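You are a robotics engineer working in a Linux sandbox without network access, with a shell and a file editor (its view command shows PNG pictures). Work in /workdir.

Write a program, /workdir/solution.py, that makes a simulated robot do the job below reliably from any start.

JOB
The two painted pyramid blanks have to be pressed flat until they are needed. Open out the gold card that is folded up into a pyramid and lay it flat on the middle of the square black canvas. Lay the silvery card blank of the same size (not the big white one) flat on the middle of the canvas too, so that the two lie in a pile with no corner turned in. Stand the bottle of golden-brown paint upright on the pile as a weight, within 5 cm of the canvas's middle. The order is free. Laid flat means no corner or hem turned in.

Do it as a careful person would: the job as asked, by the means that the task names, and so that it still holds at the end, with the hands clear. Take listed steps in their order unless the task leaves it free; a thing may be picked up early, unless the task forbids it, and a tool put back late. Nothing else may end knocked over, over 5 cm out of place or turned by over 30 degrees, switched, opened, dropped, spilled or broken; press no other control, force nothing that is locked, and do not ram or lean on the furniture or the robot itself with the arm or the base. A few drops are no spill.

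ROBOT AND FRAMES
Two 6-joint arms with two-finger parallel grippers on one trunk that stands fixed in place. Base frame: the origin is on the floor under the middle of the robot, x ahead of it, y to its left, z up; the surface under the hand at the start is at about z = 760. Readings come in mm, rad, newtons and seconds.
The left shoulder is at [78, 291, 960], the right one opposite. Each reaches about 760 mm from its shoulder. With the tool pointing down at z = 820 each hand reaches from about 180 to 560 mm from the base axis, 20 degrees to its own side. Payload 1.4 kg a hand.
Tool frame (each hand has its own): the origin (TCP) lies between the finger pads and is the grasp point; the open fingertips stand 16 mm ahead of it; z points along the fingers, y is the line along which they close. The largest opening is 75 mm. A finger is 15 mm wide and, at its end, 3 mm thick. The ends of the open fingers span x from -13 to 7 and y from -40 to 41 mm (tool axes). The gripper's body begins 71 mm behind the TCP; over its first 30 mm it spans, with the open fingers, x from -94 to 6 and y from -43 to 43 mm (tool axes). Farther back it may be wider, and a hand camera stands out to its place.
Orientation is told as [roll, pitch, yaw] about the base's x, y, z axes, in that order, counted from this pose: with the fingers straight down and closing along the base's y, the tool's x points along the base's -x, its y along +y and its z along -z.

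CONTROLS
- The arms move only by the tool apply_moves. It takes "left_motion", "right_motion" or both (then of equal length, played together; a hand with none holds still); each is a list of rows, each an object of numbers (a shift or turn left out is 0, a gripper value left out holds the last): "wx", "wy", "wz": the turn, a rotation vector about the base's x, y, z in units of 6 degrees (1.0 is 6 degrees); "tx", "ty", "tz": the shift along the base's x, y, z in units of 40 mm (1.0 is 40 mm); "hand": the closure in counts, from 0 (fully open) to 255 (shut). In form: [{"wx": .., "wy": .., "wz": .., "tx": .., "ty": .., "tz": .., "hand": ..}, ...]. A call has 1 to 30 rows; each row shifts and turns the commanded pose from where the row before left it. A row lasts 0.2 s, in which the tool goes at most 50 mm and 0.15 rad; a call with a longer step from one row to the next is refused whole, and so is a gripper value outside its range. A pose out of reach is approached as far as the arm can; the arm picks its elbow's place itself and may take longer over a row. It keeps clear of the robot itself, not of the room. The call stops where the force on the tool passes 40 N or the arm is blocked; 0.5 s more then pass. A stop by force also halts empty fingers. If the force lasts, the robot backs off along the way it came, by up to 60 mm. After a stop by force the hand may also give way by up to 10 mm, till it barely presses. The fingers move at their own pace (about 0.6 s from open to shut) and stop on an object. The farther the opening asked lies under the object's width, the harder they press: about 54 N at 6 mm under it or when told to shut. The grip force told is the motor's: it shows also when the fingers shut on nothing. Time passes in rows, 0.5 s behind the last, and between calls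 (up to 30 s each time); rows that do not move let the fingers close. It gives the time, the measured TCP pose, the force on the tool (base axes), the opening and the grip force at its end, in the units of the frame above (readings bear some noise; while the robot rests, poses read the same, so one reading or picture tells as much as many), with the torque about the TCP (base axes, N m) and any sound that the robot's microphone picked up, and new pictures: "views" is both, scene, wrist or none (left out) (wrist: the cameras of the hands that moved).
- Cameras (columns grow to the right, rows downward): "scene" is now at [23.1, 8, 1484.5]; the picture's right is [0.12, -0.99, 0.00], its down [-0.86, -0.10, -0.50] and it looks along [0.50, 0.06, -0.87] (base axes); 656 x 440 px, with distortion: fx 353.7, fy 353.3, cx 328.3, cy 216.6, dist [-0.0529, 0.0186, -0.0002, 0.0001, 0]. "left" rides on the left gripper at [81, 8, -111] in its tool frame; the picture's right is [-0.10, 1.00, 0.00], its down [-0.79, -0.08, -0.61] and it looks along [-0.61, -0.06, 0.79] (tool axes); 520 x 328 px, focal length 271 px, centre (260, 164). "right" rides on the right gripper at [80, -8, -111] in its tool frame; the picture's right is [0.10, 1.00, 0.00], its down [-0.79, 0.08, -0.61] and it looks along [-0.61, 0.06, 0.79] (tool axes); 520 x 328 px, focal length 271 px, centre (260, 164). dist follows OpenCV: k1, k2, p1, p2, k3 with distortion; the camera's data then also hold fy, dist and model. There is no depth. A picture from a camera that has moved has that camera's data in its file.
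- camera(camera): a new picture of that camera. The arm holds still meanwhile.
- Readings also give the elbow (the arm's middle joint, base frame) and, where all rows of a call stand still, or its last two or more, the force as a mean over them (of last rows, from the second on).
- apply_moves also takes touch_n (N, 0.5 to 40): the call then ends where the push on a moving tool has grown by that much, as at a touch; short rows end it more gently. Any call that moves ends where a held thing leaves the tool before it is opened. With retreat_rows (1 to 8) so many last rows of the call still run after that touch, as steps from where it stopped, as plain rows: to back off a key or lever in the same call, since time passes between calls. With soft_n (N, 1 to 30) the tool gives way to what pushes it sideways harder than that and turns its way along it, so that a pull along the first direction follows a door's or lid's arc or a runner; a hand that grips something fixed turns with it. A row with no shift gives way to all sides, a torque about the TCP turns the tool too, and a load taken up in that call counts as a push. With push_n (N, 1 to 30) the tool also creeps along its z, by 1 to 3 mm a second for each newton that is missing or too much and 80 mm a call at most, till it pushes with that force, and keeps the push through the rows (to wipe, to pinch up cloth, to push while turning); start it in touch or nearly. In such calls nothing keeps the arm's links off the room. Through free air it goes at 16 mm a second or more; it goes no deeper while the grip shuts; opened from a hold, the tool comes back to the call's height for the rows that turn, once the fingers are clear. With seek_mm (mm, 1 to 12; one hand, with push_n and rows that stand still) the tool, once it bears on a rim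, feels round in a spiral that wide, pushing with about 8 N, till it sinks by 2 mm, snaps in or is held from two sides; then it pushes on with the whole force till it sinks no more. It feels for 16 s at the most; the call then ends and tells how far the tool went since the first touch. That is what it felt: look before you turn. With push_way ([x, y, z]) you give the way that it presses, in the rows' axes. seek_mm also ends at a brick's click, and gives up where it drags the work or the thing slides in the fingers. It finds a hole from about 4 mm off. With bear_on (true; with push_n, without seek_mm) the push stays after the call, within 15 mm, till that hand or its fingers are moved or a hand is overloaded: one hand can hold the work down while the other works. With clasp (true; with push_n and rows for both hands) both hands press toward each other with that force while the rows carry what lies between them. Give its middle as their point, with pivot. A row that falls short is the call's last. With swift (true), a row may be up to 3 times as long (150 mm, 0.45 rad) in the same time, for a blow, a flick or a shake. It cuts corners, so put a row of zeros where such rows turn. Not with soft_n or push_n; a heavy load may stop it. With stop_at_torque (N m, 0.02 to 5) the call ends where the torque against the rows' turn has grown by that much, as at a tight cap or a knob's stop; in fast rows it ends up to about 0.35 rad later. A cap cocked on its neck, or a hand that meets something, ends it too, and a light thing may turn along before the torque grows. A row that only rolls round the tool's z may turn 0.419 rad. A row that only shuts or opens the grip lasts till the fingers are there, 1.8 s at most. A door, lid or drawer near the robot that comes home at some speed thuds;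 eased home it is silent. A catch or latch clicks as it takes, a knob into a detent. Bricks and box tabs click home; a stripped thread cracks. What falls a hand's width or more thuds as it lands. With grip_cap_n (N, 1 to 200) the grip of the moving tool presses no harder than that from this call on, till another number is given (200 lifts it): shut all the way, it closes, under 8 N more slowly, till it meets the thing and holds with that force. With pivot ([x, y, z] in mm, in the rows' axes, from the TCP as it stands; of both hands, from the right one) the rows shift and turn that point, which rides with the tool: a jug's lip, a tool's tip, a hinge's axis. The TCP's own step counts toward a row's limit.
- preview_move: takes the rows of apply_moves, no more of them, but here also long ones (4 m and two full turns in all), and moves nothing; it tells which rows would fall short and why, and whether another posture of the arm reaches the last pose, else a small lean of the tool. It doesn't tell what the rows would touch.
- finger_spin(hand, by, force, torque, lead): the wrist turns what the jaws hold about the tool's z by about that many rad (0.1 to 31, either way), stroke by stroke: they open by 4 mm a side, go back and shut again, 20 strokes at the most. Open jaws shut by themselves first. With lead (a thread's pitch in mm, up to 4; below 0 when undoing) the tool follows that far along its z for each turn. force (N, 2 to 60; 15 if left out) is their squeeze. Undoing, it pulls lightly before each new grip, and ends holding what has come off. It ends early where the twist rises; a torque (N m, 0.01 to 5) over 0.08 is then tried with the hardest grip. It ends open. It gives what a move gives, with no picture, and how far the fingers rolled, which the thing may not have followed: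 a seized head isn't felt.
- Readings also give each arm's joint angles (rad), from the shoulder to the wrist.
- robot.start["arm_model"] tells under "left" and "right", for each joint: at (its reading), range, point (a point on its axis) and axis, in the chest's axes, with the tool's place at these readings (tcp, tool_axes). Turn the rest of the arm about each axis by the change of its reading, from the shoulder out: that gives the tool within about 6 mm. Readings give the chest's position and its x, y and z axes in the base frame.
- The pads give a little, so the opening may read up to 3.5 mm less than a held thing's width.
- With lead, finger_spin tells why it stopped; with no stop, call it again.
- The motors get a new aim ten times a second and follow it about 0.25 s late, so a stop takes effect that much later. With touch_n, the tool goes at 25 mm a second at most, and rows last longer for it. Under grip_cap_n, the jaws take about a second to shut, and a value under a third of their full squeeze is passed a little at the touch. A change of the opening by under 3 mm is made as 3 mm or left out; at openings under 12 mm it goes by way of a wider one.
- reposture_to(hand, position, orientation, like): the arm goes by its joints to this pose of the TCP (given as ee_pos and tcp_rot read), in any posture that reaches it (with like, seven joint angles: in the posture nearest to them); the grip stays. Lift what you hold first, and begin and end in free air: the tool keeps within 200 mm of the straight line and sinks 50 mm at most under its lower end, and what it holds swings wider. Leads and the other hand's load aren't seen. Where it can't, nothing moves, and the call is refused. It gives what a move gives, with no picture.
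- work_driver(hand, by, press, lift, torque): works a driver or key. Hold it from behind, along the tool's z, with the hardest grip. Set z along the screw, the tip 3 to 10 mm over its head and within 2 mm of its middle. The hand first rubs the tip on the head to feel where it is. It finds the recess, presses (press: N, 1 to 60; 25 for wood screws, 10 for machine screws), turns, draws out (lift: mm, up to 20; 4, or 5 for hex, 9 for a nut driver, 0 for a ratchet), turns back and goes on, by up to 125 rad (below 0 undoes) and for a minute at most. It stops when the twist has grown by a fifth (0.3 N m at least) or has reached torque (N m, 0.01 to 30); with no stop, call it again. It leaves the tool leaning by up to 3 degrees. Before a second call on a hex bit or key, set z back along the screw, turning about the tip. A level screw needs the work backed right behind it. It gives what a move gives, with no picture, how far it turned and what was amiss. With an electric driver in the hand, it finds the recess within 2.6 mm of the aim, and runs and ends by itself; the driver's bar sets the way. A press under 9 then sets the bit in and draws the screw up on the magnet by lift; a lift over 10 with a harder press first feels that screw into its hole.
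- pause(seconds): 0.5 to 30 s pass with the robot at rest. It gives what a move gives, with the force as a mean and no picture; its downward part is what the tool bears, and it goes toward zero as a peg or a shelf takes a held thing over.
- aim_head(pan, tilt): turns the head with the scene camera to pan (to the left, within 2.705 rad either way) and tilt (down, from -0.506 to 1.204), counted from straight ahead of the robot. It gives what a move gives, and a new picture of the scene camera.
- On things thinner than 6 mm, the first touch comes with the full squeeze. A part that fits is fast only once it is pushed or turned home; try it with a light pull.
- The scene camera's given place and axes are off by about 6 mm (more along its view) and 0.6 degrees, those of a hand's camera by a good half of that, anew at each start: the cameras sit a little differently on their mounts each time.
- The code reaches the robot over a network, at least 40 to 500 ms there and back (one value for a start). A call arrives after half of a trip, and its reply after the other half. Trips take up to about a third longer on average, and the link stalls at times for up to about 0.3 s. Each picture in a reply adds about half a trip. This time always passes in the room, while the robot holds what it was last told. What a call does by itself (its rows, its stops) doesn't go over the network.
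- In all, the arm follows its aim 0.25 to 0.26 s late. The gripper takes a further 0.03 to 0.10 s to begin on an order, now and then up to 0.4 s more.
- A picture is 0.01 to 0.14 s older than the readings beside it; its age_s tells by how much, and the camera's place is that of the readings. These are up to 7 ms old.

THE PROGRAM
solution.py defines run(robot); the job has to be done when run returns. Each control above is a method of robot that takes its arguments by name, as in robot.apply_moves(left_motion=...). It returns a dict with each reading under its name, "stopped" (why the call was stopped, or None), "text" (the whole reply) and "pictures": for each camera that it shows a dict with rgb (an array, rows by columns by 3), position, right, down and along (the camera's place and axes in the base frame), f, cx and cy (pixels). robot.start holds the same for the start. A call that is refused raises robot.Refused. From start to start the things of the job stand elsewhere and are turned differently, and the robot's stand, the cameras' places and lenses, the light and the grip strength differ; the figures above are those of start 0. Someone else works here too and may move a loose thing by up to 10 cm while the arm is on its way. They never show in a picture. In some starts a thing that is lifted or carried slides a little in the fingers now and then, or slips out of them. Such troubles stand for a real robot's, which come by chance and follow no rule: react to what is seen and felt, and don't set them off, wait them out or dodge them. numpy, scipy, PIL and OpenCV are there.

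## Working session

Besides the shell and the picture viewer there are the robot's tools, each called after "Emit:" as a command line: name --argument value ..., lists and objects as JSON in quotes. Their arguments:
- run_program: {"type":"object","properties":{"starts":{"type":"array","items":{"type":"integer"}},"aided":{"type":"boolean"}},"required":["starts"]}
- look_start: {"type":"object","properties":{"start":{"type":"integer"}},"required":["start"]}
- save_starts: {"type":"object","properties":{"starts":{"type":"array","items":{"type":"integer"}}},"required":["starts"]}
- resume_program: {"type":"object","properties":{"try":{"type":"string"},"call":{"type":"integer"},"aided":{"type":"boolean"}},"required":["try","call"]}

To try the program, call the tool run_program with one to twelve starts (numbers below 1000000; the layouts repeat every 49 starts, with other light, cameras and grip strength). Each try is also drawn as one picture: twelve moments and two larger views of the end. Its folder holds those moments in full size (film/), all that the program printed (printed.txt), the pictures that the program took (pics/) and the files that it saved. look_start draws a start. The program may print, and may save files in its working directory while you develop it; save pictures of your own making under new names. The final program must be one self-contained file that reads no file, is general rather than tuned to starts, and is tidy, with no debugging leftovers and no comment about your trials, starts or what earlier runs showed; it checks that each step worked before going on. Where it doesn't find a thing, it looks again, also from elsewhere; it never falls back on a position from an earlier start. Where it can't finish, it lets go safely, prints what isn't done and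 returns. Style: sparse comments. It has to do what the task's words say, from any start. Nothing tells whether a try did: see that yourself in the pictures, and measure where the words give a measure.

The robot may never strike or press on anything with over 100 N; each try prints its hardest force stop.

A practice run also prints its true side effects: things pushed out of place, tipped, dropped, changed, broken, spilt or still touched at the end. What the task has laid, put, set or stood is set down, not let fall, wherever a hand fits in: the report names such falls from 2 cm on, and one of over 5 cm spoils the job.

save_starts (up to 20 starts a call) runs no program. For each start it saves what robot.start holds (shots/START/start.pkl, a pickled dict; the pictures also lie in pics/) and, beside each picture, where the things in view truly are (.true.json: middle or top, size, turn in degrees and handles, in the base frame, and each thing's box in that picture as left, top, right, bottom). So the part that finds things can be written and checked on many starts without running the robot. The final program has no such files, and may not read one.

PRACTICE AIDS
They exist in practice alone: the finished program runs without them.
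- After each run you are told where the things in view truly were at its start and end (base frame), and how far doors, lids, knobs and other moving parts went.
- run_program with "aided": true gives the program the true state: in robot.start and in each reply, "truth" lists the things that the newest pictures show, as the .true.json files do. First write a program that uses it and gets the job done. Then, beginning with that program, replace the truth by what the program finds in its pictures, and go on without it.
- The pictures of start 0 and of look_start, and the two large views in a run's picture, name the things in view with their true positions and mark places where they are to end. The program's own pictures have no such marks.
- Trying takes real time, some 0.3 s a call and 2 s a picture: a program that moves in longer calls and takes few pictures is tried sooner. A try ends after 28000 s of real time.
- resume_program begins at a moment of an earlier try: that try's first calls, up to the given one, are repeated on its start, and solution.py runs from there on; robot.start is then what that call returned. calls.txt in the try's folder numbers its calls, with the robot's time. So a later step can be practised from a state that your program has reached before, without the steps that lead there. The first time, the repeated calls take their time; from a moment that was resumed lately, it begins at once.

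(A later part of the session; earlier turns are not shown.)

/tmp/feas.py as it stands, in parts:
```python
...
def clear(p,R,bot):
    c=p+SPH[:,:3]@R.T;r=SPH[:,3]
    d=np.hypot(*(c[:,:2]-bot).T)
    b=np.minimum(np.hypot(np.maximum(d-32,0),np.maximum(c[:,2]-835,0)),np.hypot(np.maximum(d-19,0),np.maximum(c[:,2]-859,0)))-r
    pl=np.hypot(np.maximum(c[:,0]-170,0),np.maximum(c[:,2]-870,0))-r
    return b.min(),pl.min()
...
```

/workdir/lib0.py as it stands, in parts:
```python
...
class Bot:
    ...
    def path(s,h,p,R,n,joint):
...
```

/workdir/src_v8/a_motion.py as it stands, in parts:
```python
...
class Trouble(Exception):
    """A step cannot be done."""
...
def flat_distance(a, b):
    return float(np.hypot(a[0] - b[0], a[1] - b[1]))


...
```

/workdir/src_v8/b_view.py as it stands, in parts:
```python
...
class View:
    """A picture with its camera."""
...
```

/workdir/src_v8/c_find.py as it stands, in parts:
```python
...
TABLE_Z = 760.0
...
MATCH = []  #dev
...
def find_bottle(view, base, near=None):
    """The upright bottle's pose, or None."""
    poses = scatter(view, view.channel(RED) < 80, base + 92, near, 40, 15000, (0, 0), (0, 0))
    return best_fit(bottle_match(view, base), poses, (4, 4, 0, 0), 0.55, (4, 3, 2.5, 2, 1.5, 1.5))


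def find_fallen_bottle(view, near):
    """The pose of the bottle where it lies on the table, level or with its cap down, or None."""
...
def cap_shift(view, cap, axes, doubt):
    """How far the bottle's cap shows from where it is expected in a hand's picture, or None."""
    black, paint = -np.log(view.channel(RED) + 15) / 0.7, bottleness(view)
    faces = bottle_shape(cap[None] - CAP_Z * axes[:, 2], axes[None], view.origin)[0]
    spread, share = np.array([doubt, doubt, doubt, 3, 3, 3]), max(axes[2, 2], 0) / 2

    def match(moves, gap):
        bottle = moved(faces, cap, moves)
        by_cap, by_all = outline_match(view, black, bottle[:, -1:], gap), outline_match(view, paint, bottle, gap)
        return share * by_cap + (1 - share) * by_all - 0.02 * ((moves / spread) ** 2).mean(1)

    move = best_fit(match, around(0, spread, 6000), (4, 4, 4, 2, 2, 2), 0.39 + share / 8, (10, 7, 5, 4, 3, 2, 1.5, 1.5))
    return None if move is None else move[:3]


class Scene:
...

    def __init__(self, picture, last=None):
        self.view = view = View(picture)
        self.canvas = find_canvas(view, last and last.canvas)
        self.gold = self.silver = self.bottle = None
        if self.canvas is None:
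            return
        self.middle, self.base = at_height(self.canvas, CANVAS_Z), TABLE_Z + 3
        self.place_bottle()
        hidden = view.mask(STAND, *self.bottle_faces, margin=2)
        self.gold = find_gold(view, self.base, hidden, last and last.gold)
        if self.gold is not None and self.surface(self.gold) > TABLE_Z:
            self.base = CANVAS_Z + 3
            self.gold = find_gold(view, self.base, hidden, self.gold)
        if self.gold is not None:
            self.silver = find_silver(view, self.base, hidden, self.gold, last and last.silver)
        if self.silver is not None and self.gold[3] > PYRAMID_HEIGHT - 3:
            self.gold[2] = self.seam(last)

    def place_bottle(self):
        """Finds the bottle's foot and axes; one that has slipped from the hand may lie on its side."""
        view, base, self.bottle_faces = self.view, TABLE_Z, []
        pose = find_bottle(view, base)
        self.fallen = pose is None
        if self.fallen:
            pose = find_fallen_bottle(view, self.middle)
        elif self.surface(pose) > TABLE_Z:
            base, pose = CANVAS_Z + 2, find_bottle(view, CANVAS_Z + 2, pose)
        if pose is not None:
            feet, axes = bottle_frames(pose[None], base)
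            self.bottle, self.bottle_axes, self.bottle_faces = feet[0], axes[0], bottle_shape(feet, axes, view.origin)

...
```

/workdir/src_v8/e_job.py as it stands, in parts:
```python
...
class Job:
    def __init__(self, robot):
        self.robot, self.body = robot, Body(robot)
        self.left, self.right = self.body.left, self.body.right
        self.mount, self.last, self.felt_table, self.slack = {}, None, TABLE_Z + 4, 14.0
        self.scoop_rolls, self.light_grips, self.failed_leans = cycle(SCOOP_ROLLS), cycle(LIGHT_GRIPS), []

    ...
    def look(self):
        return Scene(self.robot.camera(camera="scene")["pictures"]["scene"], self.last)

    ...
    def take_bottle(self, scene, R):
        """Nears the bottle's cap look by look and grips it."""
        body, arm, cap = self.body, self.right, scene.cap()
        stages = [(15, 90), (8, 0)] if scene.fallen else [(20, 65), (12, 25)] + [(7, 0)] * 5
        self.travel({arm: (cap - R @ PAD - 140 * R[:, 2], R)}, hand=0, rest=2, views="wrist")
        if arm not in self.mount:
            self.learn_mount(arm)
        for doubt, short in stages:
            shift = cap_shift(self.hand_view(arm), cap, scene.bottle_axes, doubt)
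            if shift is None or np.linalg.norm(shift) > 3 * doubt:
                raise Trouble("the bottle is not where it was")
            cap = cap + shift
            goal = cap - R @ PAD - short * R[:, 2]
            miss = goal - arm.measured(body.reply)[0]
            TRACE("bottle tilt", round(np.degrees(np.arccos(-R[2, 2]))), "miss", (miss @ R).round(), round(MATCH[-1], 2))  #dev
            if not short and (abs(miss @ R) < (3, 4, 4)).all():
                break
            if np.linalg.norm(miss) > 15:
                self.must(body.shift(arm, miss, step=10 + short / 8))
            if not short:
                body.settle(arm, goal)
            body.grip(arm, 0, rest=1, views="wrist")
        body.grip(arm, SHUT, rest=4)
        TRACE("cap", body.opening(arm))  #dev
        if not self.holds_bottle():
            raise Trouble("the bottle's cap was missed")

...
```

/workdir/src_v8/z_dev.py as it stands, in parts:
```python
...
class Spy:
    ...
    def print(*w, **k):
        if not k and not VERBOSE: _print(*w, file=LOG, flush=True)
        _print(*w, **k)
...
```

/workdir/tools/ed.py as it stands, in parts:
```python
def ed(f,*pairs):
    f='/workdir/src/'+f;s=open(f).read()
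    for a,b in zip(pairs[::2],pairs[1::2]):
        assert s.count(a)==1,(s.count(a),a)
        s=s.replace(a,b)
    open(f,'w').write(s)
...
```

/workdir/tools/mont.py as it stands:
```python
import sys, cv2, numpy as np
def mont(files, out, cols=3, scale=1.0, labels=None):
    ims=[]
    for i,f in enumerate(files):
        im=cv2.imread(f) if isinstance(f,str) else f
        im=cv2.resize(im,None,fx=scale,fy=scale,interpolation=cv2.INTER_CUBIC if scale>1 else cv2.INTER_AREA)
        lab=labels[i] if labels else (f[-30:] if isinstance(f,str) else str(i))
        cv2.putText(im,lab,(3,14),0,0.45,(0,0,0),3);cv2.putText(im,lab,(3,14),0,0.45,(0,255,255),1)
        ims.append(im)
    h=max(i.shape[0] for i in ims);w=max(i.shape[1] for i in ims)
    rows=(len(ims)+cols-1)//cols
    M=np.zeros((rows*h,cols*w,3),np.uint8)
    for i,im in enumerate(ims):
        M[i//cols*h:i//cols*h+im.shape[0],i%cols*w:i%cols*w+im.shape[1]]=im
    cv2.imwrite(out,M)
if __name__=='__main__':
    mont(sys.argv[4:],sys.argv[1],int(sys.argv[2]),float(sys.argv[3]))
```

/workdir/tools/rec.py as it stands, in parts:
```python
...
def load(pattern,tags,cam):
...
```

```bash
cd /workdir && cat src/d_plan.py src/z_dev.py; cat /tmp/e8.py
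```

```text
from c_find import *

HAND_BALLS = np.array([[0, 0, 0], [-15, 0, -35], [-44, 0, -86], [-44, 0, -130], [88, 0, -120], [35, 0, -115],
                       [-44, 0, -166]], float)
HAND_RADII = np.array([14, 28, 62, 40, 26, 20, 42, 46], float)
BOTTLE_BALLS = np.array([[0, 0, 30, 36], [0, 0, 78, 26]], float)
CLUTTER_TOP = TABLE_Z + 100
CARRY_TILT = 55.0
CARRY_Z = TABLE_Z + 42
CROSSING_LIFT = 22.0
BITE = 20.0
Stance = namedtuple("Stance", "spot R places dislike")
COST = []  #dev


def hand_balls(arm, p, R):
    """Middles of balls that enclose the hand, its camera and the motor that stands out from the wrist."""
    balls = p[..., None, :] + HAND_BALLS @ R.swapaxes(-1, -2)
    wrist = balls[..., -1, :]
    out = np.cross(R[..., 2], np.cross(UP, wrist - arm.points[0]))
    motor = wrist + 75 * out / np.linalg.norm(out, axis=-1, keepdims=True)
    return np.concatenate([balls, motor[..., None, :]], -2)


def beside_or_above(aside, balls, top):
    return (np.hypot(np.maximum(aside, 0), np.maximum(balls[..., 2] - top, 0)) - HAND_RADII).min(-1)


def hand_gaps(scene, balls):
    """A hand's distances from the robot's stand, the bottle and the other things."""
    to_bottle = np.linalg.norm(balls[..., :2] - scene.bottle[:2], axis=-1) - BOTTLE_RADIUS
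    return (beside_or_above(balls[..., 0] - STAND_FRONT, balls, STAND_TOP),
            beside_or_above(to_bottle, balls, scene.bottle[2] + 100),
            beside_or_above(scene.free_space(balls), balls, CLUTTER_TOP))


def shortfall(gaps, wanted):
    return np.maximum(wanted - gaps, 0)


def hand_obstacle(arm, p, R):
    """Balls (x, y, z, radius) round a hand at one or several places."""
    balls = hand_balls(arm, p, R).reshape(-1, 3)
    return np.c_[balls, np.resize(HAND_RADII, len(balls))]


def bottle_obstacle(feet):
    return (np.insert(feet.reshape(-1, 1, 3), 3, 0, 2) + BOTTLE_BALLS).reshape(-1, 4)


def best_apart(spots, merits):
    """Indices of a few of the best spots that lie well apart."""
    chosen = []
    for index in np.argsort(-merits):
        if merits[index] > merits.max() - 40 and all(flat_distance(spots[index], spots[i]) > 22 for i in chosen):
            chosen.append(index)
    return chosen[:6]


def choose_stance(scene, arm, stances, *obstacles):
    """The clearest and best liked of the stances in which the hand reaches all its places."""
    others = np.concatenate(obstacles)

    def cost(stance):
        balls = hand_balls(arm, stance.places, stance.R)
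        stand, _, clutter = (gaps.min() for gaps in hand_gaps(scene, balls))
        apart = (np.linalg.norm(balls[:, :, None] - others[:, :3], axis=-1) - others[:, 3]).min((0, 2)) - HAND_RADII
        crowding = shortfall(stand, 35) ** 2 / 5 + shortfall(clutter, 10) / 2 + (shortfall(apart, 40) ** 2).sum() / 20
        return stance.dislike + crowding

    for stance in sorted(stances, key=cost):
        q = arm.solve(stance.places[0], stance.R)
        paths = (arm.line(place, q=q) for place in stance.places)
        if q is not None and all(path and arm.leeway(path[-1]) > 0.18 for path in paths):
            COST[:] = [cost(stance), stance.dislike]  #dev
            return stance
    raise Trouble("a place is out of reach")


def to_points(plane, z=0.0):
    return np.stack(np.broadcast_arrays(plane.real, plane.imag, z), -1)


def blank_rim():
    """Points round a blank and their outward normals, from the held corner, with its crease along the real axis."""
    corners = (np.array([-1 - 1j, 1 - 1j, 0, 1 + 1j, -1 + 1j]) + 1 + 1j) * CARD_HALF * np.exp(-0.25j * np.pi)
    edges = list(zip(corners, np.roll(corners, -1)))
    runs = [np.linspace(a, b, round(abs(b - a) / 21.7), endpoint=False) for a, b in edges]
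    rim = np.concatenate(runs)
    normal = -1j * (np.roll(rim, -1) - np.roll(rim, 1))
    return rim, normal / abs(normal)


class Carry:
    """A way to draw the silver blank onto the canvas by a corner, so that no low edge runs against the canvas's side."""

    SHARES = np.linspace(0, 1, 31)
    BLEND = np.maximum(1 - abs(5 * SHARES - np.arange(6)[:, None]), 0)
    RIM, NORMAL = blank_rim()

    def __init__(self, scene, arm, corner, crease, az):
        self.scene, self.arm, self.shoulder = scene, arm, complex(*arm.points[0][:2])
        self.start = complex(*(corner + CREASE * heading(crease))[:2])
        self.crease, self.az = crease, az
        riders = (blank_shape(scene.gold[None], 0.0)[0, :, 1:].reshape(-1, 3) - scene.on_silver(0, 0)) @ rot_z(crease)
        self.outline = np.r_[self.RIM, CREASE + riders[:, 0] + 1j * riders[:, 1]]
        plan = max(map(self.search, range(5)), key=lambda plan: self.merit(plan[None])[0])
        corners, turns = self.course(plan[None])
        self.turns = turns[0]
        self.grips = to_points(corners[0] + BITE * np.exp(1j * np.radians(az + self.turns)), CARRY_Z)
        self.grips[:, 2] += CROSSING_LIFT * self.lifts(corners[0], self.turns)
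        self.bottle_gap = self.gaps(corners, turns)[1].min()
        balls, cards = self.sweep(corners, turns)
        self.swept = np.r_[balls.reshape(-1, 3), to_points(cards[..., ::4]).reshape(-1, 3)]
        self.merit(plan[None])  #dev

    def search(self, seed):
        """A good plan: the blank's turn at five stages, and its middle's offsets from the straight way at four."""
        random = np.random.default_rng(seed)
        final = random.uniform(30, 135, (1000, 1)) - self.crease
        turns = final * np.linspace(0.2, 1, 5) ** random.uniform(0.5, 4, (1000, 1))
        turns[:, :4] += random.normal(size=(1000, 1)) * [15, 20, 20, 10]
        offsets = (random.normal(size=(1000, 2, 1)) * [35, 50, 50, 35]).reshape(1000, 8)
        plans = np.c_[turns, offsets]
        for _ in range(30):
            kept = plans[np.argsort(-self.merit(plans))[:30]]
            mixes = random.normal(size=(220, 30)) / np.sqrt(30)
            plans = np.r_[kept, kept[random.integers(8, size=220)] + mixes @ (kept - kept.mean(0))
                          + random.normal(size=(220, 13))]
        return kept[0]

    def course(self, plans):
        """The held corner's places and the blank's turns along each plan."""
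        turns = plans[:, :5] @ self.BLEND[1:]
        goals = complex(*self.scene.canvas[:2]) + APEX_OFFSET * np.exp(1j * np.radians(self.crease - 45 + turns[:, -1:]))
        centres = self.start + self.SHARES * (goals - self.start) + (plans[:, 5:9] + 1j * plans[:, 9:]) @ self.BLEND[1:5]
        return centres - CREASE * np.exp(1j * np.radians(self.crease + turns)), turns

    def lifts(self, corners, turns):
        """From 0 to 1: the corner is held high only while the edges beside it cross the canvas's rim."""
        edges = self.RIM[(abs(self.RIM) > 30) & (abs(np.angle(self.RIM)) > 0.78)]
        depth = self.scene.on_canvas(to_points(corners[:, None] + np.exp(1j * np.radians(self.crease + turns))[:, None] * edges))
        rising = np.interp(np.maximum.accumulate(depth.max(1)), (-42, -20), (0, 1))
        return np.minimum(rising, np.interp(self.SHARES, (0.8, 1), (1, 0)))

    def sweep(self, corners, turns):
        """Where the hand passes, with its coming and going, and where the cards' rims do."""
        picks = np.r_[0, 0:31:3, 30]
        along = np.r_[-25, np.full(11, BITE), BITE - 45]
        az = self.az + turns[:, picks]
        p = to_points(corners[:, picks] + along * np.exp(1j * np.radians(az)), CARRY_Z - 10)
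        R = rot_z(az.ravel()).reshape(*az.shape, 3, 3) @ tool(0, CARRY_TILT, 90)
        ways = np.exp(1j * np.radians(self.crease + turns[:, ::2, None]))
        return hand_balls(self.arm, p, R), corners[:, ::2, None] + ways * self.outline

    def gaps(self, corners, turns):
        """Distances from the stand, from the bottle, of the hand from other things and of the cards from them."""
        balls, cards = self.sweep(corners, turns)
        stand, bottle, clutter = (gaps.min(1) for gaps in hand_gaps(self.scene, balls))
        brushed = abs(cards - complex(*self.scene.bottle[:2])).min((1, 2)) - BOTTLE_RADIUS
        return stand, np.minimum(bottle, brushed), clutter, self.scene.free_space(to_points(cards)).min(2)

    def merit(self, plans):
        corners, turns = self.course(plans)
        ways = np.exp(1j * np.radians(self.crease + turns))[..., None]
        rim = corners[..., None] + ways * self.RIM
        depth = self.scene.on_canvas(to_points(rim))
        # A low edge rides up the canvas's side only if it meets it aslant, its lifted end first.
        leading = (np.diff(rim, axis=1) * np.conj(ways[:, 1:] * self.NORMAL)).real > 0
        crossings = sum((depth[:, 1:] > doubt) & (depth[:, :-1] <= doubt) for doubt in (0, -12))
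        leading = leading | np.roll(leading, 1, -1) | np.roll(leading, -1, -1)
        climbing = crossings * leading * np.interp(abs(self.RIM), (55, 105), (0, 1))
        slant = (np.maximum(np.roll(depth, 1, -1), np.roll(depth, -1, -1)) - depth)[:, 1:] / 21.7
        snag = 200 * (climbing * shortfall(slant, 0.5) ** 4).sum((1, 2))
        # The wrist's joints limit how far the fingers can point aside of the arm.
        reach = abs(corners - self.shoulder)
        aside = wrap(self.az + turns - np.degrees(np.angle(corners - self.shoulder)))
        strain = (shortfall(aside, np.interp(reach, (220, 300, 350), (32, 10, -20)))
                  + shortfall(np.interp(reach, (220, 300, 450, 620, 710), (125, 95, 70, 36, 5)), aside)).max(1)
        way = abs(np.diff(rim[..., ::8], axis=1)).mean(2).sum(1) / 20 + abs(np.diff(turns)).sum(1) / 15
        askew = abs(wrap(self.crease + turns[:, -1] - 35 - self.scene.canvas[2], 90)) / 10
        stand, bottle, clutter, beside = self.gaps(corners, turns)
        crowding = (2 * shortfall(stand, 15) + np.minimum(shortfall(bottle, 35) / 2, 8) + shortfall(clutter, 10) / 10
                    + (shortfall(beside, 30) ** 2).mean(1) / 3)
        self.report = dict(slant=round(100 * np.where(climbing > 0.5, slant, 1)[0].min()), strain=round(strain[0]), stand=round(stand[0]), clutter=round(clutter[0]), beside=round(beside[0].min()))  #dev
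        return -(snag + 3 * strain + way + askew + crowding)
import pickle, copy, time
np.set_printoptions(suppress=True, linewidth=200)
REC, TRUTH, LOG = [], {}, open('log.txt', 'w')
def TRACE(*w):
    print(*w, file=LOG, flush=True)
    if VERBOSE: print(*w)
def _truth():
    T, o = TRUTH, ''
    try:
        c = np.array(T['black canvas panel']['centre'][:2]); o += f"can {c} "
        for k, n in (('sil', 'top silver blank'), ('gold', 'folded gold pyramid')):
            t = T[n]; C = np.array(t['own_corners'], float)
            m = least_squares(lambda a: np.linalg.norm(C - a, axis=1) - 152.7, np.r_[C.mean(0)[:2], t['top_z'] + 1]).x
            o += f"{k} {(m[:2] - c).round()} c{np.linalg.norm(np.array(t['centre'][:2]) - c):.0f} az {azimuth(C[0] + C[1] - C[2] - C[3]):.0f} top {t['top_z'] - 760:.0f} open {t['lies_open']} "
        w = T.get('big white pyramid blank'); o += f"w {np.array(w['centre'][:2])} " if w else ''
        b = T['gold paint bottle']; o += f"bot {np.array(b['centre'][:2]) - c} z {b['foot_top_z'][0] - 760} tilt {b['tilt']}"
    except KeyError: pass
    return o.replace('. ', ' ').replace('.]', ']')
class Spy:
    def __init__(s, robot): s.robot, s.start, s.Refused, s.n = robot, robot.start, robot.Refused, 0
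    def __getattr__(s, name):
        def call(**k):
            r = getattr(s.robot, name)(**k); s.n += 1
            LAST.update(r)
            for t in r.get('truth') or []: TRUTH[t['name']] = t
            if r.get('stopped') or 'out of reach' in r['text']: TRACE('  STOP call', s.n, r.get('stopped'), [l[:200] for l in r['text'].split(chr(10)) if 'out of reach' in l])
            if r.get('pictures') and name != 'aim_head':
                import sys
                f = sys._getframe(1); names = []
                while f: names.append(f.f_code.co_name); f = f.f_back
                tag = next(n for n in names if n not in ('play', 'slide', 'shift', 'grip', 'travel', 'look'))
                P = {c: {a: (cv2.imencode('.png', v)[1] if a == 'rgb' else v) for a, v in p.items()} for c, p in r['pictures'].items()}
                REC.append((tag, P, copy.deepcopy(TRUTH), {a: v for a, v in LAST.items() if a not in ('pictures', 'truth', 'text')}))
                pickle.dump(REC, open('rec.pkl', 'wb'))
            SPY[0] = s.n
            return r
        return call
def PEEK(job):
    if not TRUTH: return ''
    job.robot.camera(camera='scene'); b = TRUTH.get('gold paint bottle')
    if not b: return ''
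    return f"z {b['foot_top_z'][0] - 760} tilt {b['tilt']} at {np.array(b['centre'][:2]) - TRUTH.get('black canvas panel', {'centre': [0, 0]})['centre'][:2]}"
SPY, LAST = [0], {}
_look, _run = Job.look, run
def look(self):
    MATCH.clear(); s = _look(self); c = s.canvas if s.canvas is not None else np.zeros(3)
    f = lambda p: None if p is None else np.r_[p[:2] - c[:2], p[2:]].round().astype(int).tolist()
    TRACE(f'[{SPY[0]}] LOOK can', c.round(), 'sil', f(s.silver), 'gold', f(s.gold), 'bot', f(s.bottle), np.round(MATCH, 2))
    if TRUTH: TRACE('    TRUE', _truth())
    return s
Job.look = look
_print = print
def run(robot):
    global print
    def print(*w, **k):
        if not k and not VERBOSE: _print(*w, file=LOG, flush=True)
        _print(*w, **k)
    for t in robot.start.get('truth') or []: TRUTH[t['name']] = t
    _run(Spy(robot))
VERBOSE = False
CUT = None
_carry=Job.carry_bottle
DROPS=[]
def carry(job,places,tools):
    scene=job.last; arm=job.right
    rng=np.random.default_rng(int(abs(places[0,0])*1000))
    feet=places-places[0]+scene.bottle
    if len(DROPS)>=1 or scene.fallen or scene.on_canvas(feet[-1])<50 or scene.on_canvas(feet[0])>-45: return _carry(job,places,tools)
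    d=rng.uniform(-30,-8); DROPS.append(d)
    fine=np.linspace(0,len(places)-1,400)
    dep=np.interp(fine,np.arange(len(places)),scene.on_canvas(feet))
    t=fine[np.argmax(dep>d)]
    path=[arm.q]
    for i in range(int(t)+1): path+=arm.line(places[i],tools[i],20,path[-1])
    p=places[int(t)]+(t%1)*(places[int(t)+1]-places[int(t)])
    path+=arm.line(p,tools[int(t)],20,path[-1])
    job.body.play({arm:path},rest=0)
    PEEK(job)
    c=np.array(TRUTH['gold paint bottle']['centre'],float)
    tc=TRUTH['black canvas panel']
    loc=(c[:2]-tc['centre'][:2])@rot_z(tc['yaw'])[:2,:2]
    job.body.grip(arm,0,rest=5)
    print('DROP',round(135-abs(loc).max()),'->',PEEK(job))
    return False
Job.carry_bottle=carry
```

```bash
cd /workdir && cut -c1-220 runs/051_start145/log.txt | tail -60; echo ------; cut -c1-220 runs/051_start146/log.txt | tail -40
```

```text
slid [-21. -50.   0.] [-16. -50.   0.]
[83] LOOK can [288.  19.  17.] sil [-2, 12, 43, 0] gold [-23, -5, 231, 28] bot [260, -311, 760] [0.6  0.84 0.72 0.73 0.59]
    TRUE can [291  27] sil [-2 14] c19 az 43 top 21 open 1.0 gold [-25  -8] c15 az -129 top 45 open 1.0 w [514 386] bot [ 253 -308] z 0.0 tilt 0
gold shift left stance -65 40 [ 5. -7.  5.] spot [49. 30.] cost [13. 10.] 0.56
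touch left tip z 783 lag -3 held 9 now 0.8
bottle tilt 30 miss [11.  9. 76.] 0.8
bottle tilt 30 miss [-4.  2. 44.] 0.77
bottle tilt 30 miss [-1.  1. 23.] 0.75
bottle tilt 30 miss [ 1.  0. -3.] 0.77
cap 36.2
DROP -15 -> z -5.0 tilt 90 at [ 110. -196.]
bottle over 74.9 sag 8 2 true z -5.0 tilt 90 at [ 110. -196.]
Trouble: the bottle was not brought all the way
[111] LOOK can [288.  20.  17.] sil [-3, 10, 43, 0] gold [-23, -6, 231, 28] bot [99, -155, 794] [0.6  0.5  0.72 0.72 0.73 0.59]
    TRUE can [291  27] sil [-3 14] c20 az 43 top 21 open 1.0 gold [-25  -7] c15 az -128 top 45 open 1.0 w [514 386] bot [ 110 -196] z -5.0 tilt 90
bottle tilt 15 miss [-8. -3. 82.] 0.55
bottle tilt 15 miss [-3.  6. 89.] 0.55
  STOP call 125 stopped in row 1 (right hand): the force on the tool passed its limit at 40 N (the readings are from after the stop); the commanded pose is now the measured one []
cap 65.3
Trouble: the bottle's cap was missed
[130] LOOK can [286.  19.  17.] sil [-1, 11, 43, 0] gold [-22, -5, 231, 27] bot [96, -154, 794] [0.6  0.5  0.73 0.72 0.73 0.59]
    TRUE can [291  27] sil [-3 14] c20 az 43 top 21 open 1.0 gold [-25  -7] c15 az -128 top 45 open 1.0 w [514 386] bot [ 109 -194] z -6.0 tilt 90
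bottle tilt 15 miss [ -8. -11.  77.] 0.55
bottle tilt 15 miss [-0.  5. 89.] 0.54
  STOP call 142 stopped in row 1 (right hand): the force on the tool passed its limit at 43 N (the readings are from after the stop); the commanded pose is now the measured one []
cap 0.0
Trouble: the bottle's cap was missed
[149] LOOK can [287.  20.  17.] sil [-2, 11, 43, 0] gold [-22, -6, 231, 28] bot [125, -144, 793] [0.61 0.49 0.71 0.72 0.73 0.59]
    TRUE can [291  27] sil [-3 14] c20 az 43 top 21 open 1.0 gold [-25  -7] c15 az -128 top 45 open 1.0 w [514 386] bot [ 115 -189] z -1.0 tilt 90
bottle tilt 15 miss [21. 26. 60.] 0.6
bottle tilt 15 miss [ 2. -1. 86.] 0.56
cap 0.0
Trouble: the bottle's cap was missed
[162] LOOK can [287.  20.  17.] sil [-3, 10, 43, 0] gold [-22, -6, 231, 29] bot [114, -141, 794] [0.6  0.49 0.7  0.72 0.73 0.59]
    TRUE can [291  27] sil [-3 14] c20 az 43 top 21 open 1.0 gold [-25  -7] c15 az -128 top 45 open 1.0 w [514 386] bot [ 103 -186] z -9.0 tilt 90
bottle tilt 15 miss [25. 26. 61.] 0.58
bottle tilt 15 miss [ 1. -1. 85.] 0.55
cap 0.0
Trouble: the bottle's cap was missed
[175] LOOK can [287.  20.  17.] sil [-2, 10, 43, 0] gold [-23, -6, 231, 27] bot [110, -141, 792] [0.6  0.5  0.71 0.72 0.73 0.59]
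    TRUE can [291  27] sil [-3 14] c20 az 43 top 21 open 1.0 gold [-25  -7] c15 az -128 top 45 open 1.0 w [514 386] bot [  97 -184] z -12.0 tilt 90
bottle tilt 15 miss [23. 24. 61.] 0.59
bottle tilt 15 miss [-1. -0. 89.] 0.57
cap 0.0
Trouble: the bottle's cap was missed
[186] LOOK can [287.  20.  17.] sil [-2, 10, 43, 0] gold [-22, -6, 231, 28] bot [109, -133, 793] [0.6  0.5  0.71 0.72 0.73 0.58]
    TRUE can [291  27] sil [-3 14] c20 az 43 top 21 open 1.0 gold [-25  -7] c15 az -128 top 45 open 1.0 w [514 386] bot [  94 -178] z -13.0 tilt 90
bottle tilt 15 miss [26. 25. 58.] 0.54
bottle tilt 15 miss [ 1. -1. 90.] 0.55
cap 0.0
Trouble: the bottle's cap was missed
[199] LOOK can [287.  19.  18.] sil [-3, 11, 44, 0] gold [-23, -5, 231, 27] bot [107, -129, 794] [0.6  0.5  0.71 0.72 0.73 0.59]
    TRUE can [291  27] sil [-3 14] c20 az 43 top 21 open 1.0 gold [-25  -7] c15 az -128 top 45 open 1.0 w [514 386] bot [  92 -173] z -13.0 tilt 90
bottle tilt 15 miss [24. 25. 63.] 0.56
bottle tilt 15 miss [ 2. -2. 87.] 0.5
cap 0.0
Trouble: the bottle's cap was missed
[218] LOOK can [287.  19.  18.] sil [-3, 12, 44, 0] gold [-23, -5, 231, 27] bot [111, -118, 792] [0.6  0.5  0.66 0.72 0.73 0.58]
    TRUE can [291  27] sil [-3 14] c20 az 43 top 21 open 1.0 gold [-25  -7] c15 az -128 top 45 open 1.0 w [514 386] bot [ 106 -163] z -11.0 tilt 90
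Not done: the gold card does not lie flat; the bottle does not stand on the canvas's middle; the bottle is not upright
------
bottle over 74.9 sag 14 13 true z -10.0 tilt 90 at [187. -77.]
Trouble: the bottle was not brought all the way
[118] LOOK can [ 440. -110.   75.] sil [5, 15, 54, 0] gold [-5, -12, 605, 27] bot [180, -73, 760] [0.87 0.76 0.83 0.85 0.64]
    TRUE can [ 447 -100] sil [ 8 13] c9 az 55 top 21 open 1.0 gold [ -4 -16] c4 az -115 top 45 open 1.0 w [303 353] bot [187 -77] z -10.0 tilt 90
gold shift left stance -20 40 [ 6. -5.  6.] spot [-5. 67.] cost [8. 8.] 0.66
touch left tip z 788 lag -2 held 7 now 0.5
Trouble: the bottle is not where it was
[132] LOOK can [ 440. -109.   75.] sil [5, 12, 53, 0] gold [-3, -13, 605, 28] bot [180, -73, 760] [0.87 0.76 0.83 0.85 0.64]
    TRUE can [ 447 -100] sil [ 9 12] c8 az 55 top 21 open 1.0 gold [ -2 -17] c6 az -115 top 46 open 1.0 w [303 353] bot [187 -77] z -10.0 tilt 90
gold shift left stance -20 40 [ 3. -4. 10.] spot [-3. 66.] cost [8. 8.] 0.64
touch left tip z 788 lag -2 held 8 now 0.1
Trouble: the bottle is not where it was
[146] LOOK can [ 440. -109.   75.] sil [9, 12, 54, 0] gold [0, -14, 245, 28] bot [181, -74, 760] [0.88 0.76 0.82 0.85 0.64]
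    TRUE can [ 447 -100] sil [12 10] c9 az 55 top 21 open 1.0 gold [ -0 -18] c8 az -115 top 45 open 1.0 w [303 353] bot [187 -77] z -10.0 tilt 90
gold shift left stance -20 40 [ 4. -5.  9.] spot [ 0. 65.] cost [8. 8.] 0.67
touch left tip z 788 lag -2 held 7 now 0.7
Trouble: the bottle is not where it was
[159] LOOK can [ 441. -110.   75.] sil [9, 10, 54, 0] gold [0, -15, 245, 28] bot [180, -73, 760] [0.88 0.76 0.83 0.85 0.65]
    TRUE can [ 447 -100] sil [13  9] c10 az 55 top 21 open 1.0 gold [  1 -19] c9 az -115 top 45 open 1.0 w [303 353] bot [187 -77] z -10.0 tilt 90
gold shift left stance -20 40 [ 7. -6.  6.] spot [-0. 65.] cost [8. 8.] 0.66
touch left tip z 788 lag -3 held 8 now 0.5
Trouble: the bottle is not where it was
[173] LOOK can [ 441. -110.   75.] sil [10, 8, 54, 0] gold [1, -16, 245, 27] bot [180, -73, 760] [0.88 0.76 0.82 0.85 0.64]
    TRUE can [ 447 -100] sil [14  7] c11 az 55 top 21 open 1.0 gold [  2 -21] c10 az -115 top 45 open 1.0 w [303 353] bot [187 -77] z -10.0 tilt 90
gold shift left stance -20 40 [ 5. -5.  7.] spot [ 1. 63.] cost [8. 8.] 0.64
touch left tip z 788 lag -2 held 7 now 0.4
Trouble: the bottle is not where it was
[187] LOOK can [ 441. -110.   75.] sil [12, 6, 55, 0] gold [2, -17, 246, 28] bot [180, -73, 760] [0.88 0.76 0.82 0.85 0.64]
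    TRUE can [ 447 -100] sil [15  5] c13 az 55 top 21 open 1.0 gold [  3 -21] c12 az -114 top 45 open 1.0 w [303 353] bot [187 -77] z -10.0 tilt 90
gold shift left stance -20 40 [ 6. -6.  7.] spot [ 1. 62.] cost [9. 8.] 0.66
touch left tip z 788 lag -3 held 8 now 0.4
Trouble: the bottle is not where it was
[201] LOOK can [ 441. -110.   75.] sil [12, 5, 55, 0] gold [4, -19, 246, 27] bot [180, -73, 760] [0.88 0.76 0.83 0.84 0.64]
    TRUE can [ 447 -100] sil [17  4] c14 az 56 top 21 open 1.0 gold [  5 -23] c14 az -114 top 46 open 1.0 w [303 353] bot [187 -77] z -10.0 tilt 90
gold shift left stance -20 40 [ 5. -6.  8.] spot [ 2. 61.] cost [9. 8.] 0.65
touch left tip z 789 lag -2 held 8 now 0.0
Trouble: the bottle is not where it was
[215] LOOK can [ 441. -110.   75.] sil [14, 2, 54, 0] gold [6, -20, 246, 27] bot [179, -73, 760] [0.86 0.76 0.82 0.84 0.64]
    TRUE can [ 447 -100] sil [17  2] c16 az 55 top 21 open 1.0 gold [  7 -24] c15 az -113 top 45 open 1.0 w [303 353] bot [187 -77] z -10.0 tilt 90
Not done: the gold card does not lie flat; the bottle does not stand on the canvas's middle
```

```bash
cd /workdir && cat tools/rec.py; cat /tmp/tfb.py; cat /tmp/tl.py
```

```text
import sys,glob,pickle,cv2,numpy as np,re
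sys.path.insert(0,'/workdir/tools')
from mont import mont
def load(pattern,tags,cam):
    out=[]
    for r in sorted(glob.glob('/workdir/runs/'+pattern+'*')):
        try: R=pickle.load(open(r+'/rec.pkl','rb'))
        except Exception: continue
        for tag,P,T,rep in R:
            if re.fullmatch(tags,tag) and cam in P:
                p=dict(P[cam]);p['rgb']=cv2.imdecode(p['rgb'],1);out.append((r.split('/')[-1],tag,p,T,rep))
    return out
if __name__=='__main__':
    # pattern tags cam cols scale [x0 y0 x1 y1]
    D=load(*sys.argv[1:4]);box=list(map(int,sys.argv[6:10]))
    ims=[d[2]['rgb'][:,:,::-1].copy() for d in D]
    if box: ims=[i[box[1]:box[3],box[0]:box[2]] for i in ims]
    mont(ims,'/workdir/view/a.png',int(sys.argv[4]),float(sys.argv[5]),[d[0].replace('start','')+' '+d[1] for d in D])
import sys,pickle,time
sys.path[:0]=['/workdir/src','/workdir/tools']
from c_find import *
from rec import load
np.set_printoptions(suppress=True,precision=2,linewidth=200)
for pat in sys.argv[1:]:
  n={}
  for run,tag,p,T,rep in load(pat,'survey|_run','scene'):
    b=T['gold paint bottle'];key=(run,tuple(b['centre']))
    if b['tilt']<5: continue
    n[key]=n.get(key,0)+1
    if n[key]>3: continue
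    v=View(p);MATCH.clear();find_bottle(v,760.);q=find_fallen_bottle(v,np.array(T["black canvas panel"]["centre"]))
    if q is None: print(run,b['tilt'],None,np.round(MATCH,2));continue
    f,ax=bottle_frames(q[None],760.)
    print(run,b['tilt'],round(np.hypot(*q[2:])),'az',round(azimuth(ax[0,:,2])),(f[0]+47*ax[0,:,2]-b['centre']).round(),np.round(MATCH,2))
import sys,pickle,time
sys.path[:0]=['/workdir/src','/workdir/tools']
import c_find
from c_find import *
from rec import load
from mont import mont
np.set_printoptions(suppress=True,precision=2,linewidth=200)
bf=c_find.best_fit;got=[]
def spy(match,poses,jit,least=-9,*a):
    r=bf(match,poses,jit,-9,*a);got.append(r);return r
ims=[]
for pat in sys.argv[1:]:
    s=Scene(load(pat,'survey','scene')[0][2]);c_find.best_fit=spy
    for d in load(pat,'take_bottle|_run','right')[:3]:
        v=View(d[2]);cap_shift(v,s.cap(),s.bottle_axes,15);m=got[-1];print(pat,m.round(),MATCH[-1])
        f=bottle_shape(s.bottle[None],s.bottle_axes[None],v.origin)[0]
        im=d[2]['rgb'][:,:,::-1].copy()
        for F,c in ((f,(255,0,0)),(moved(f,s.cap(),m[None])[0],(0,255,0))):
            for face in v.project(F): cv2.polylines(im,[np.int32(face)],True,c,1)
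        ims.append(im[:170,120:420])
    c_find.best_fit=bf
mont(ims,'/workdir/view/a.png',3,1.4,['']*len(ims))
```

```bash
cd /workdir && python - <<'E'
import sys
sys.path[:0]=['/workdir/tools']
from rec import load
from mont import mont
D=load('051_start145','take_bottle','right')
print(len(D))
S=load('051_start145','survey|_run','scene')
print(len(S))
ims=[S[-8][2]['rgb'][:,:,::-1].copy(),S[-7][2]['rgb'][:,:,::-1].copy()]+[d[2]['rgb'][:,:,::-1].copy() for d in D[5:11]]
import cv2
ims=[cv2.resize(i,(520,328)) if i.shape[1]!=520 else i for i in ims]
mont(ims,'/workdir/view/a.png',3,1.0,['']*len(ims))
E
```

```text
25
12
```

View /workdir/view/a.png

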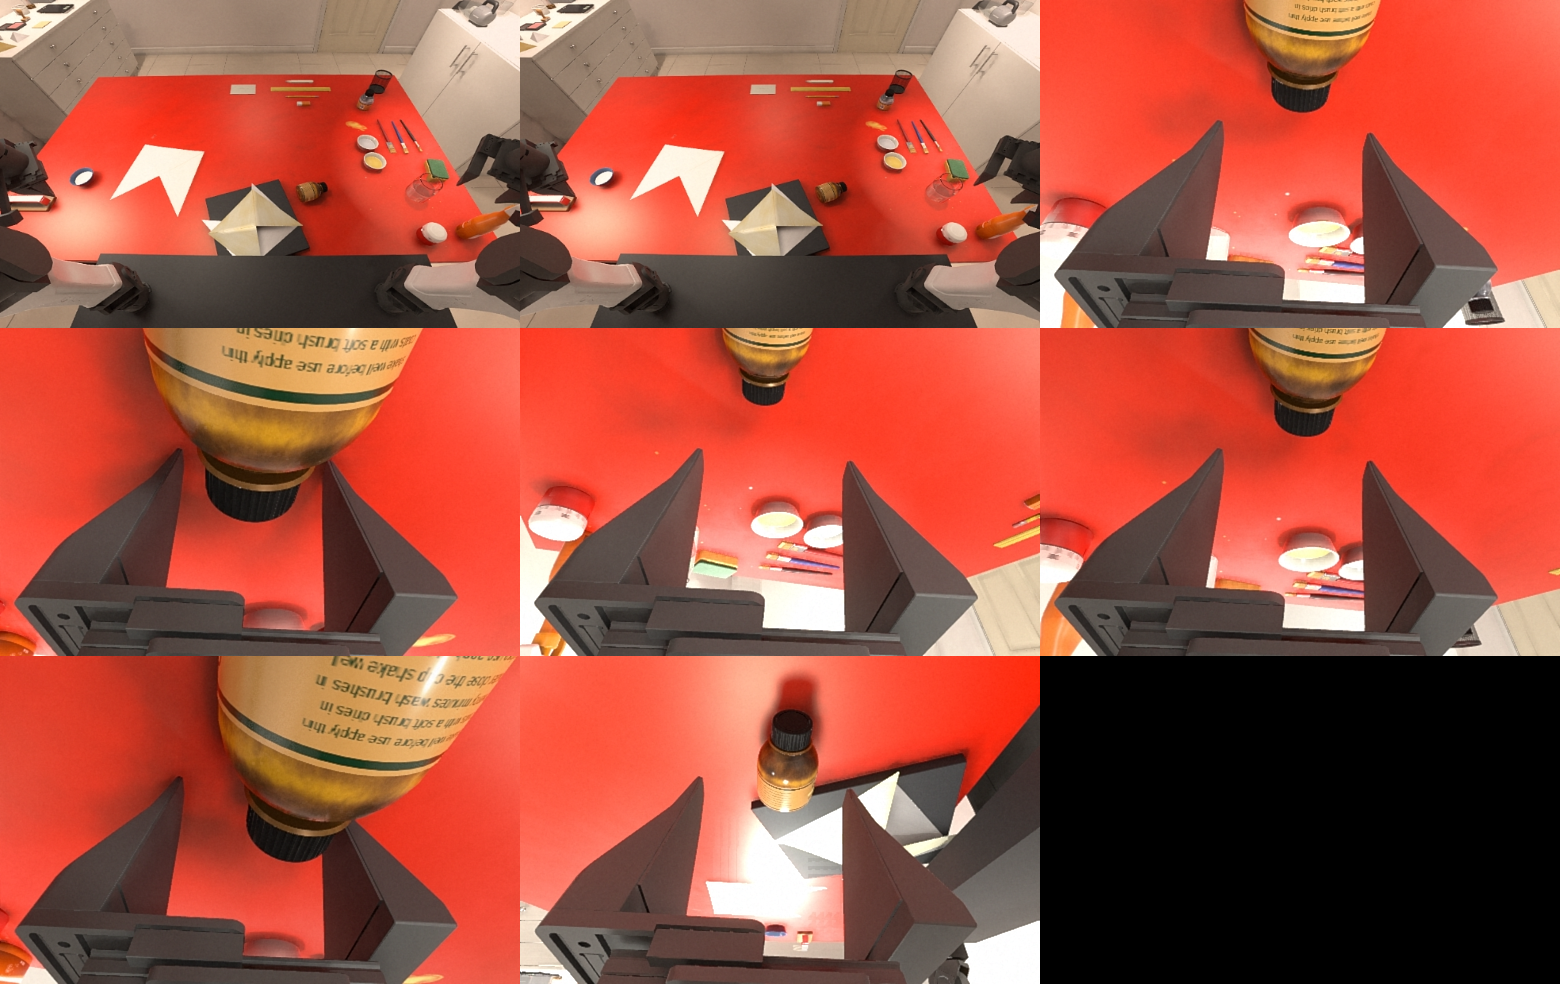

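```bash
cd /workdir && cat > /tmp/tfb2.py <<'E'
import sys,pickle,time
sys.path[:0]=['/workdir/src','/workdir/tools']
from c_find import *
from rec import load
from multiprocessing import Pool
np.set_printoptions(suppress=True,precision=2,linewidth=200)
def one(pat):
  n={};out=[]
  for run,tag,p,T,rep in load(pat,'survey|_run','scene'):
    if 'gold paint bottle' not in T: continue
    b=T['gold paint bottle'];key=(run,tuple(b['centre']))
    n[key]=n.get(key,0)+1
    if n[key]>1: continue
    v=View(p);MATCH.clear();t=time.time();u=find_bottle(v,760.);t1=time.time();q=find_fallen_bottle(v,np.array(T["black canvas panel"]["centre"]));t2=time.time()
    out.append((run,b['tilt'],b['foot_top_z'][0],MATCH[0],MATCH[1],t1-t,t2-t1))
  return out
import glob
pats=[r.split('/')[-1] for pre in ('041','044','049','050','051','038') for r in sorted(glob.glob('/workdir/runs/'+pre+'_*'))]
with Pool(4) as P: R=sum(P.map(one,pats),[])
up=[r for r in R if r[1]<30];ly=[r for r in R if r[1]>=30]
d=np.array([r[3]-r[4] for r in up]);print(len(up),'upright minus lying',np.sort(d)[:15],'time',np.mean([r[5:] for r in R],0))
for r in sorted(up,key=lambda r:r[3]-r[4])[:6]: print(r[0],r[1],r[2],np.round(r[3:5],2))
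print()
for r in ly: print(r[0],r[1],r[2],np.round(r[3:5],2))
E
nproc; OMP_NUM_THREADS=1 python /tmp/tfb2.py
```

```text
2multiprocessing.pool.RemoteTraceback: 
"""
Traceback (most recent call last):
  File "/tmp/tfb2.py", line 14, in one
    v=View(p);MATCH.clear();t=time.time();u=find_bottle(v,760.);t1=time.time();q=find_fallen_bottle(v,np.array(T["black canvas panel"]["centre"]));t2=time.time()
                                                                                                               ~^^^^^^^^^^^^^^^^^^^^^^
KeyError: 'black canvas panel'
"""

The above exception was the direct cause of the following exception:

Traceback (most recent call last):
  File "/tmp/tfb2.py", line 19, in <module>
    with Pool(4) as P: R=sum(P.map(one,pats),[])
                             ~~~~~^^^^^^^^^^
KeyError: 'black canvas panel'
```

```bash
cd /workdir && sed -i "s/if 'gold paint bottle' not in T: continue/if 'gold paint bottle' not in T or 'black canvas panel' not in T: continue/; s/Pool(4)/Pool(2)/" /tmp/tfb2.py && time OMP_NUM_THREADS=1 python /tmp/tfb2.py
```

```text
86 upright minus lying [-0.13 -0.07 -0.03 -0.02 -0.01 -0.01 -0.01 -0.01 -0.01 -0.01 -0.01 -0.01 -0.01 -0.   -0.  ] time [0.73 1.77]
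051_start144 16 756.0 [0.59 0.71]
044_start137 18 758.0 [0.61 0.68]
044_start141 19 757.0 [0.73 0.77]
038_start126 0 760.0 [0.83 0.84]
051_start142 0 776.0 [0.77 0.78]
044_start136 0 760.0 [0.78 0.79]

044_start136 106 744.0 [0.46 0.75]
044_start138 90 747.0 [0.44 0.68]
044_start138 90 749.0 [0.46 0.7 ]
044_start139 106 736.0 [0.46 0.71]
044_start140 90 757.0 [0.42 0.7 ]
051_start139 106 736.0 [0.38 0.65]
051_start145 90 755.0 [0.5  0.72]
051_start145 90 754.0 [0.5  0.73]
051_start145 90 759.0 [0.49 0.71]
051_start145 90 751.0 [0.49 0.7 ]
051_start145 90 748.0 [0.5  0.71]
051_start145 90 747.0 [0.5  0.71]
051_start145 90 747.0 [0.5  0.71]
051_start145 90 749.0 [0.5  0.66]
051_start146 90 750.0 [0.76 0.77]
real	2m11.213s
user	3m52.649s
sys	0m20.280s
```

```bash
cd /workdir && cat tools/ed.py && python - <<'E'
import sys
sys.path.insert(0,'tools')
from ed import ed
ed('c_find.py',
"""    spread, share = np.array([doubt, doubt, doubt, 3, 3, 3]), max(axes[2, 2], 0) / 2
""","""    upright = axes[2, 2] > 0.5
    spread, share = np.array([doubt, doubt, doubt if upright else 2.5, 3, 3, 3]), upright / 2
""",
"""    def __init__(self, picture, last=None):""","""    def __init__(self, picture, last=None, refuted=None):""",
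"""        self.place_bottle()
""","""        self.place_bottle(refuted)
""",
"""    def place_bottle(self):
        \"\"\"Finds the bottle's foot and axes; one that has slipped from the hand may lie on its side.\"\"\"
""","""    def place_bottle(self, refuted):
        \"\"\"Finds the bottle's foot and axes; it lies on its side if it only seems to stand at the refuted place.\"\"\"
""",
"""        self.fallen = pose is None
""","""        self.fallen = pose is None or (refuted is not None and flat_distance(pose, refuted) < 12)
""")
ed('e_job.py',
"""        self.mount, self.last, self.felt_table, self.slack = {}, None, TABLE_Z + 4, 14.0
""","""        self.mount, self.last, self.refuted, self.felt_table, self.slack = {}, None, None, TABLE_Z + 4, 14.0
""",
"""["pictures"]["scene"], self.last)""","""["pictures"]["scene"], self.last, self.refuted)""",
"""                raise Trouble("the bottle is not where it was")
            cap = cap + shift""","""                self.refuted = None if scene.fallen else scene.bottle
                raise Trouble("the bottle is not where it was")
            cap = cap + shift""")
E
python build.py && grep -n "call\|^1[01][0-9]" runs/051_start145/calls.txt | sed -n 1,14p | cut -c1-120
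```

```text
def ed(f,*pairs):
    f='/workdir/src/'+f;s=open(f).read()
    for a,b in zip(pairs[::2],pairs[1::2]):
        assert s.count(a)==1,(s.count(a),a)
        s=s.replace(a,b)
    open(f,'w').write(s)
def cut(f,start,end,new):
    f='/workdir/src/'+f;s=open(f).read();i=s.index(start);j=s.index(end,i+1) if end else len(s)
    open(f,'w').write(s[:i]+new+s[j:])
100:100 180.9 s apply_moves
101:101 182.6 s apply_moves
102:102 186.6 s apply_moves
103:103 186.8 s camera
104:104 189.0 s apply_moves
105:105 189.2 s camera
106:106 189.4 s camera
107:107 190.7 s apply_moves
108:108 192.4 s apply_moves
109:109 197.7 s apply_moves
110:110 198.9 s aim_head
111:111 199.2 s camera
112:112 206.4 s apply_moves
113:113 208.4 s apply_moves
```

Emit:
resume_program --try "051_start145" --call 111 --aided true

```text
start 145: the program ran to its end; ended at 297 s after 58 calls; force stops 0; side effects: none; picture: runs/052_start145/film.png
truly, at the start (base frame, mm): folded gold pyramid middle [676.0, 92.0, 792.0], its own corners [[553.0, 100.0, 767.0], [553.0, 91.0, 767.0], [739.0, -18.0, 762.0], [745.0, 198.0, 762.0]], 73% lying open; middle of the canvas top [291.0, 27.0, 775.0], turned -72.0 degrees; top silver blank middle [622.0, 89.0, 764.0], its own corners [[724.0, -49.0, 764.0], [778.0, 160.0, 761.0], [565.0, 213.0, 767.0], [508.0, 9.0, 766.0]], 100% lying open; gold paint bottle middle [544.0, -281.0, 807.0], turned -91.0 degrees; black canvas panel middle [291.0, 27.0, 768.0], turned -72.0 degrees; gold paint cap middle [544.0, -281.0, 849.0], turned -91.0 degrees
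truly, at the end (base frame, mm): folded gold pyramid middle [277.0, 34.0, 777.0], its own corners [[113.0, 0.0, 779.0], [282.0, -134.0, 780.0], [415.0, 35.0, 781.0], [247.0, 169.0, 781.0]], 100% lying open; middle of the canvas top [291.0, 27.0, 775.0], turned -72.0 degrees; top silver blank middle [271.0, 27.0, 776.0], its own corners [[442.0, 36.0, 777.0], [296.0, 196.0, 778.0], [135.0, 48.0, 778.0], [274.0, -113.0, 779.0]], 100% lying open; gold paint bottle middle [270.0, 37.0, 824.0], turned -26.0 degrees; dial middle [240.0, -520.0, 808.0], turned to 0.0 degrees (shut 0.0, open 355.0); small spray bottle trigger middle [270.0, -699.0, 940.0], turned to -0.0 degrees (shut 0.0, open 20.0); kitchen timer middle [240.0, -520.0, 777.0], turned 100.0 degrees; small spray bottle middle [260.0, -670.0, 872.0], turned 110.0 degrees; brush rinsing jar middle [400.0, -550.0, 807.0], turned 90.0 degrees; big white pyramid blank middle [514.0, 386.0, 761.0], its own corners [[376.0, 544.0, 762.0], [311.0, 284.0, 761.0], [606.0, 236.0, 764.0], [648.0, 495.0, 765.0]], 100% lying open; dish of gold paint middle [540.0, -430.0, 774.0], turned 90.0 degrees; dish of white glue middle [465.0, 675.0, 774.0], turned 90.0 degrees; sponge middle [500.0, -660.0, 775.0]
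truly, parts that move: dial turns from 0 (shut) to 355 (open) degrees: 0 at the start, 0 to 0 on the way, 0 at the end; small spray bottle trigger turns from 0 (shut) to 20 (open) degrees: -0 at the start, -0 to -0 on the way, -0 at the end
Done.
```

Emit:
resume_program --try "051_start146" --call 118 --aided true

```text
start 146: the program ran to its end; ended at 333 s after 75 calls; force stops 0; side effects: none; picture: runs/053_start146/film.png
truly, at the start (base frame, mm): folded gold pyramid middle [625.0, 260.0, 792.0], its own corners [[532.0, 179.0, 767.0], [539.0, 172.0, 767.0], [747.0, 227.0, 762.0], [599.0, 384.0, 762.0]], 73% lying open; middle of the canvas top [447.0, -100.0, 775.0], turned -15.0 degrees; top silver blank middle [590.0, 220.0, 764.0], its own corners [[759.0, 194.0, 764.0], [649.0, 381.0, 761.0], [461.0, 268.0, 767.0], [565.0, 82.0, 766.0]], 100% lying open; gold paint bottle middle [736.0, -203.0, 807.0], turned -180.0 degrees; black canvas panel middle [447.0, -100.0, 768.0], turned -15.0 degrees; big white pyramid blank middle [303.0, 353.0, 761.0], its own corners [[93.0, 367.0, 762.0], [231.0, 138.0, 761.0], [474.0, 313.0, 764.0], [320.0, 525.0, 765.0]], 100% lying open
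truly, at the end (base frame, mm): folded gold pyramid middle [457.0, -106.0, 777.0], its own corners [[305.0, -178.0, 778.0], [501.0, -268.0, 779.0], [591.0, -72.0, 782.0], [395.0, 18.0, 780.0]], 100% lying open; middle of the canvas top [447.0, -100.0, 775.0], turned -15.0 degrees; top silver blank middle [446.0, -111.0, 776.0], its own corners [[611.0, -64.0, 777.0], [434.0, 60.0, 777.0], [310.0, -121.0, 778.0], [481.0, -247.0, 779.0]], 100% lying open; gold paint bottle middle [440.0, -108.0, 824.0], turned -149.0 degrees; big white pyramid blank middle [303.0, 353.0, 761.0], its own corners [[93.0, 367.0, 762.0], [231.0, 138.0, 761.0], [474.0, 313.0, 764.0], [320.0, 525.0, 765.0]], 100% lying open; dish of white glue middle [64.0, 523.0, 774.0], turned 135.0 degrees; gold paint cap middle [440.0, -108.0, 866.0], turned -149.0 degrees
truly, parts that move: dial turns from 0 (shut) to 355 (open) degrees: 0 at the start, 0 to 0 on the way, 0 at the end
Trouble: the bottle is not where it was
Trouble: a pose is out of reach
Done.
```

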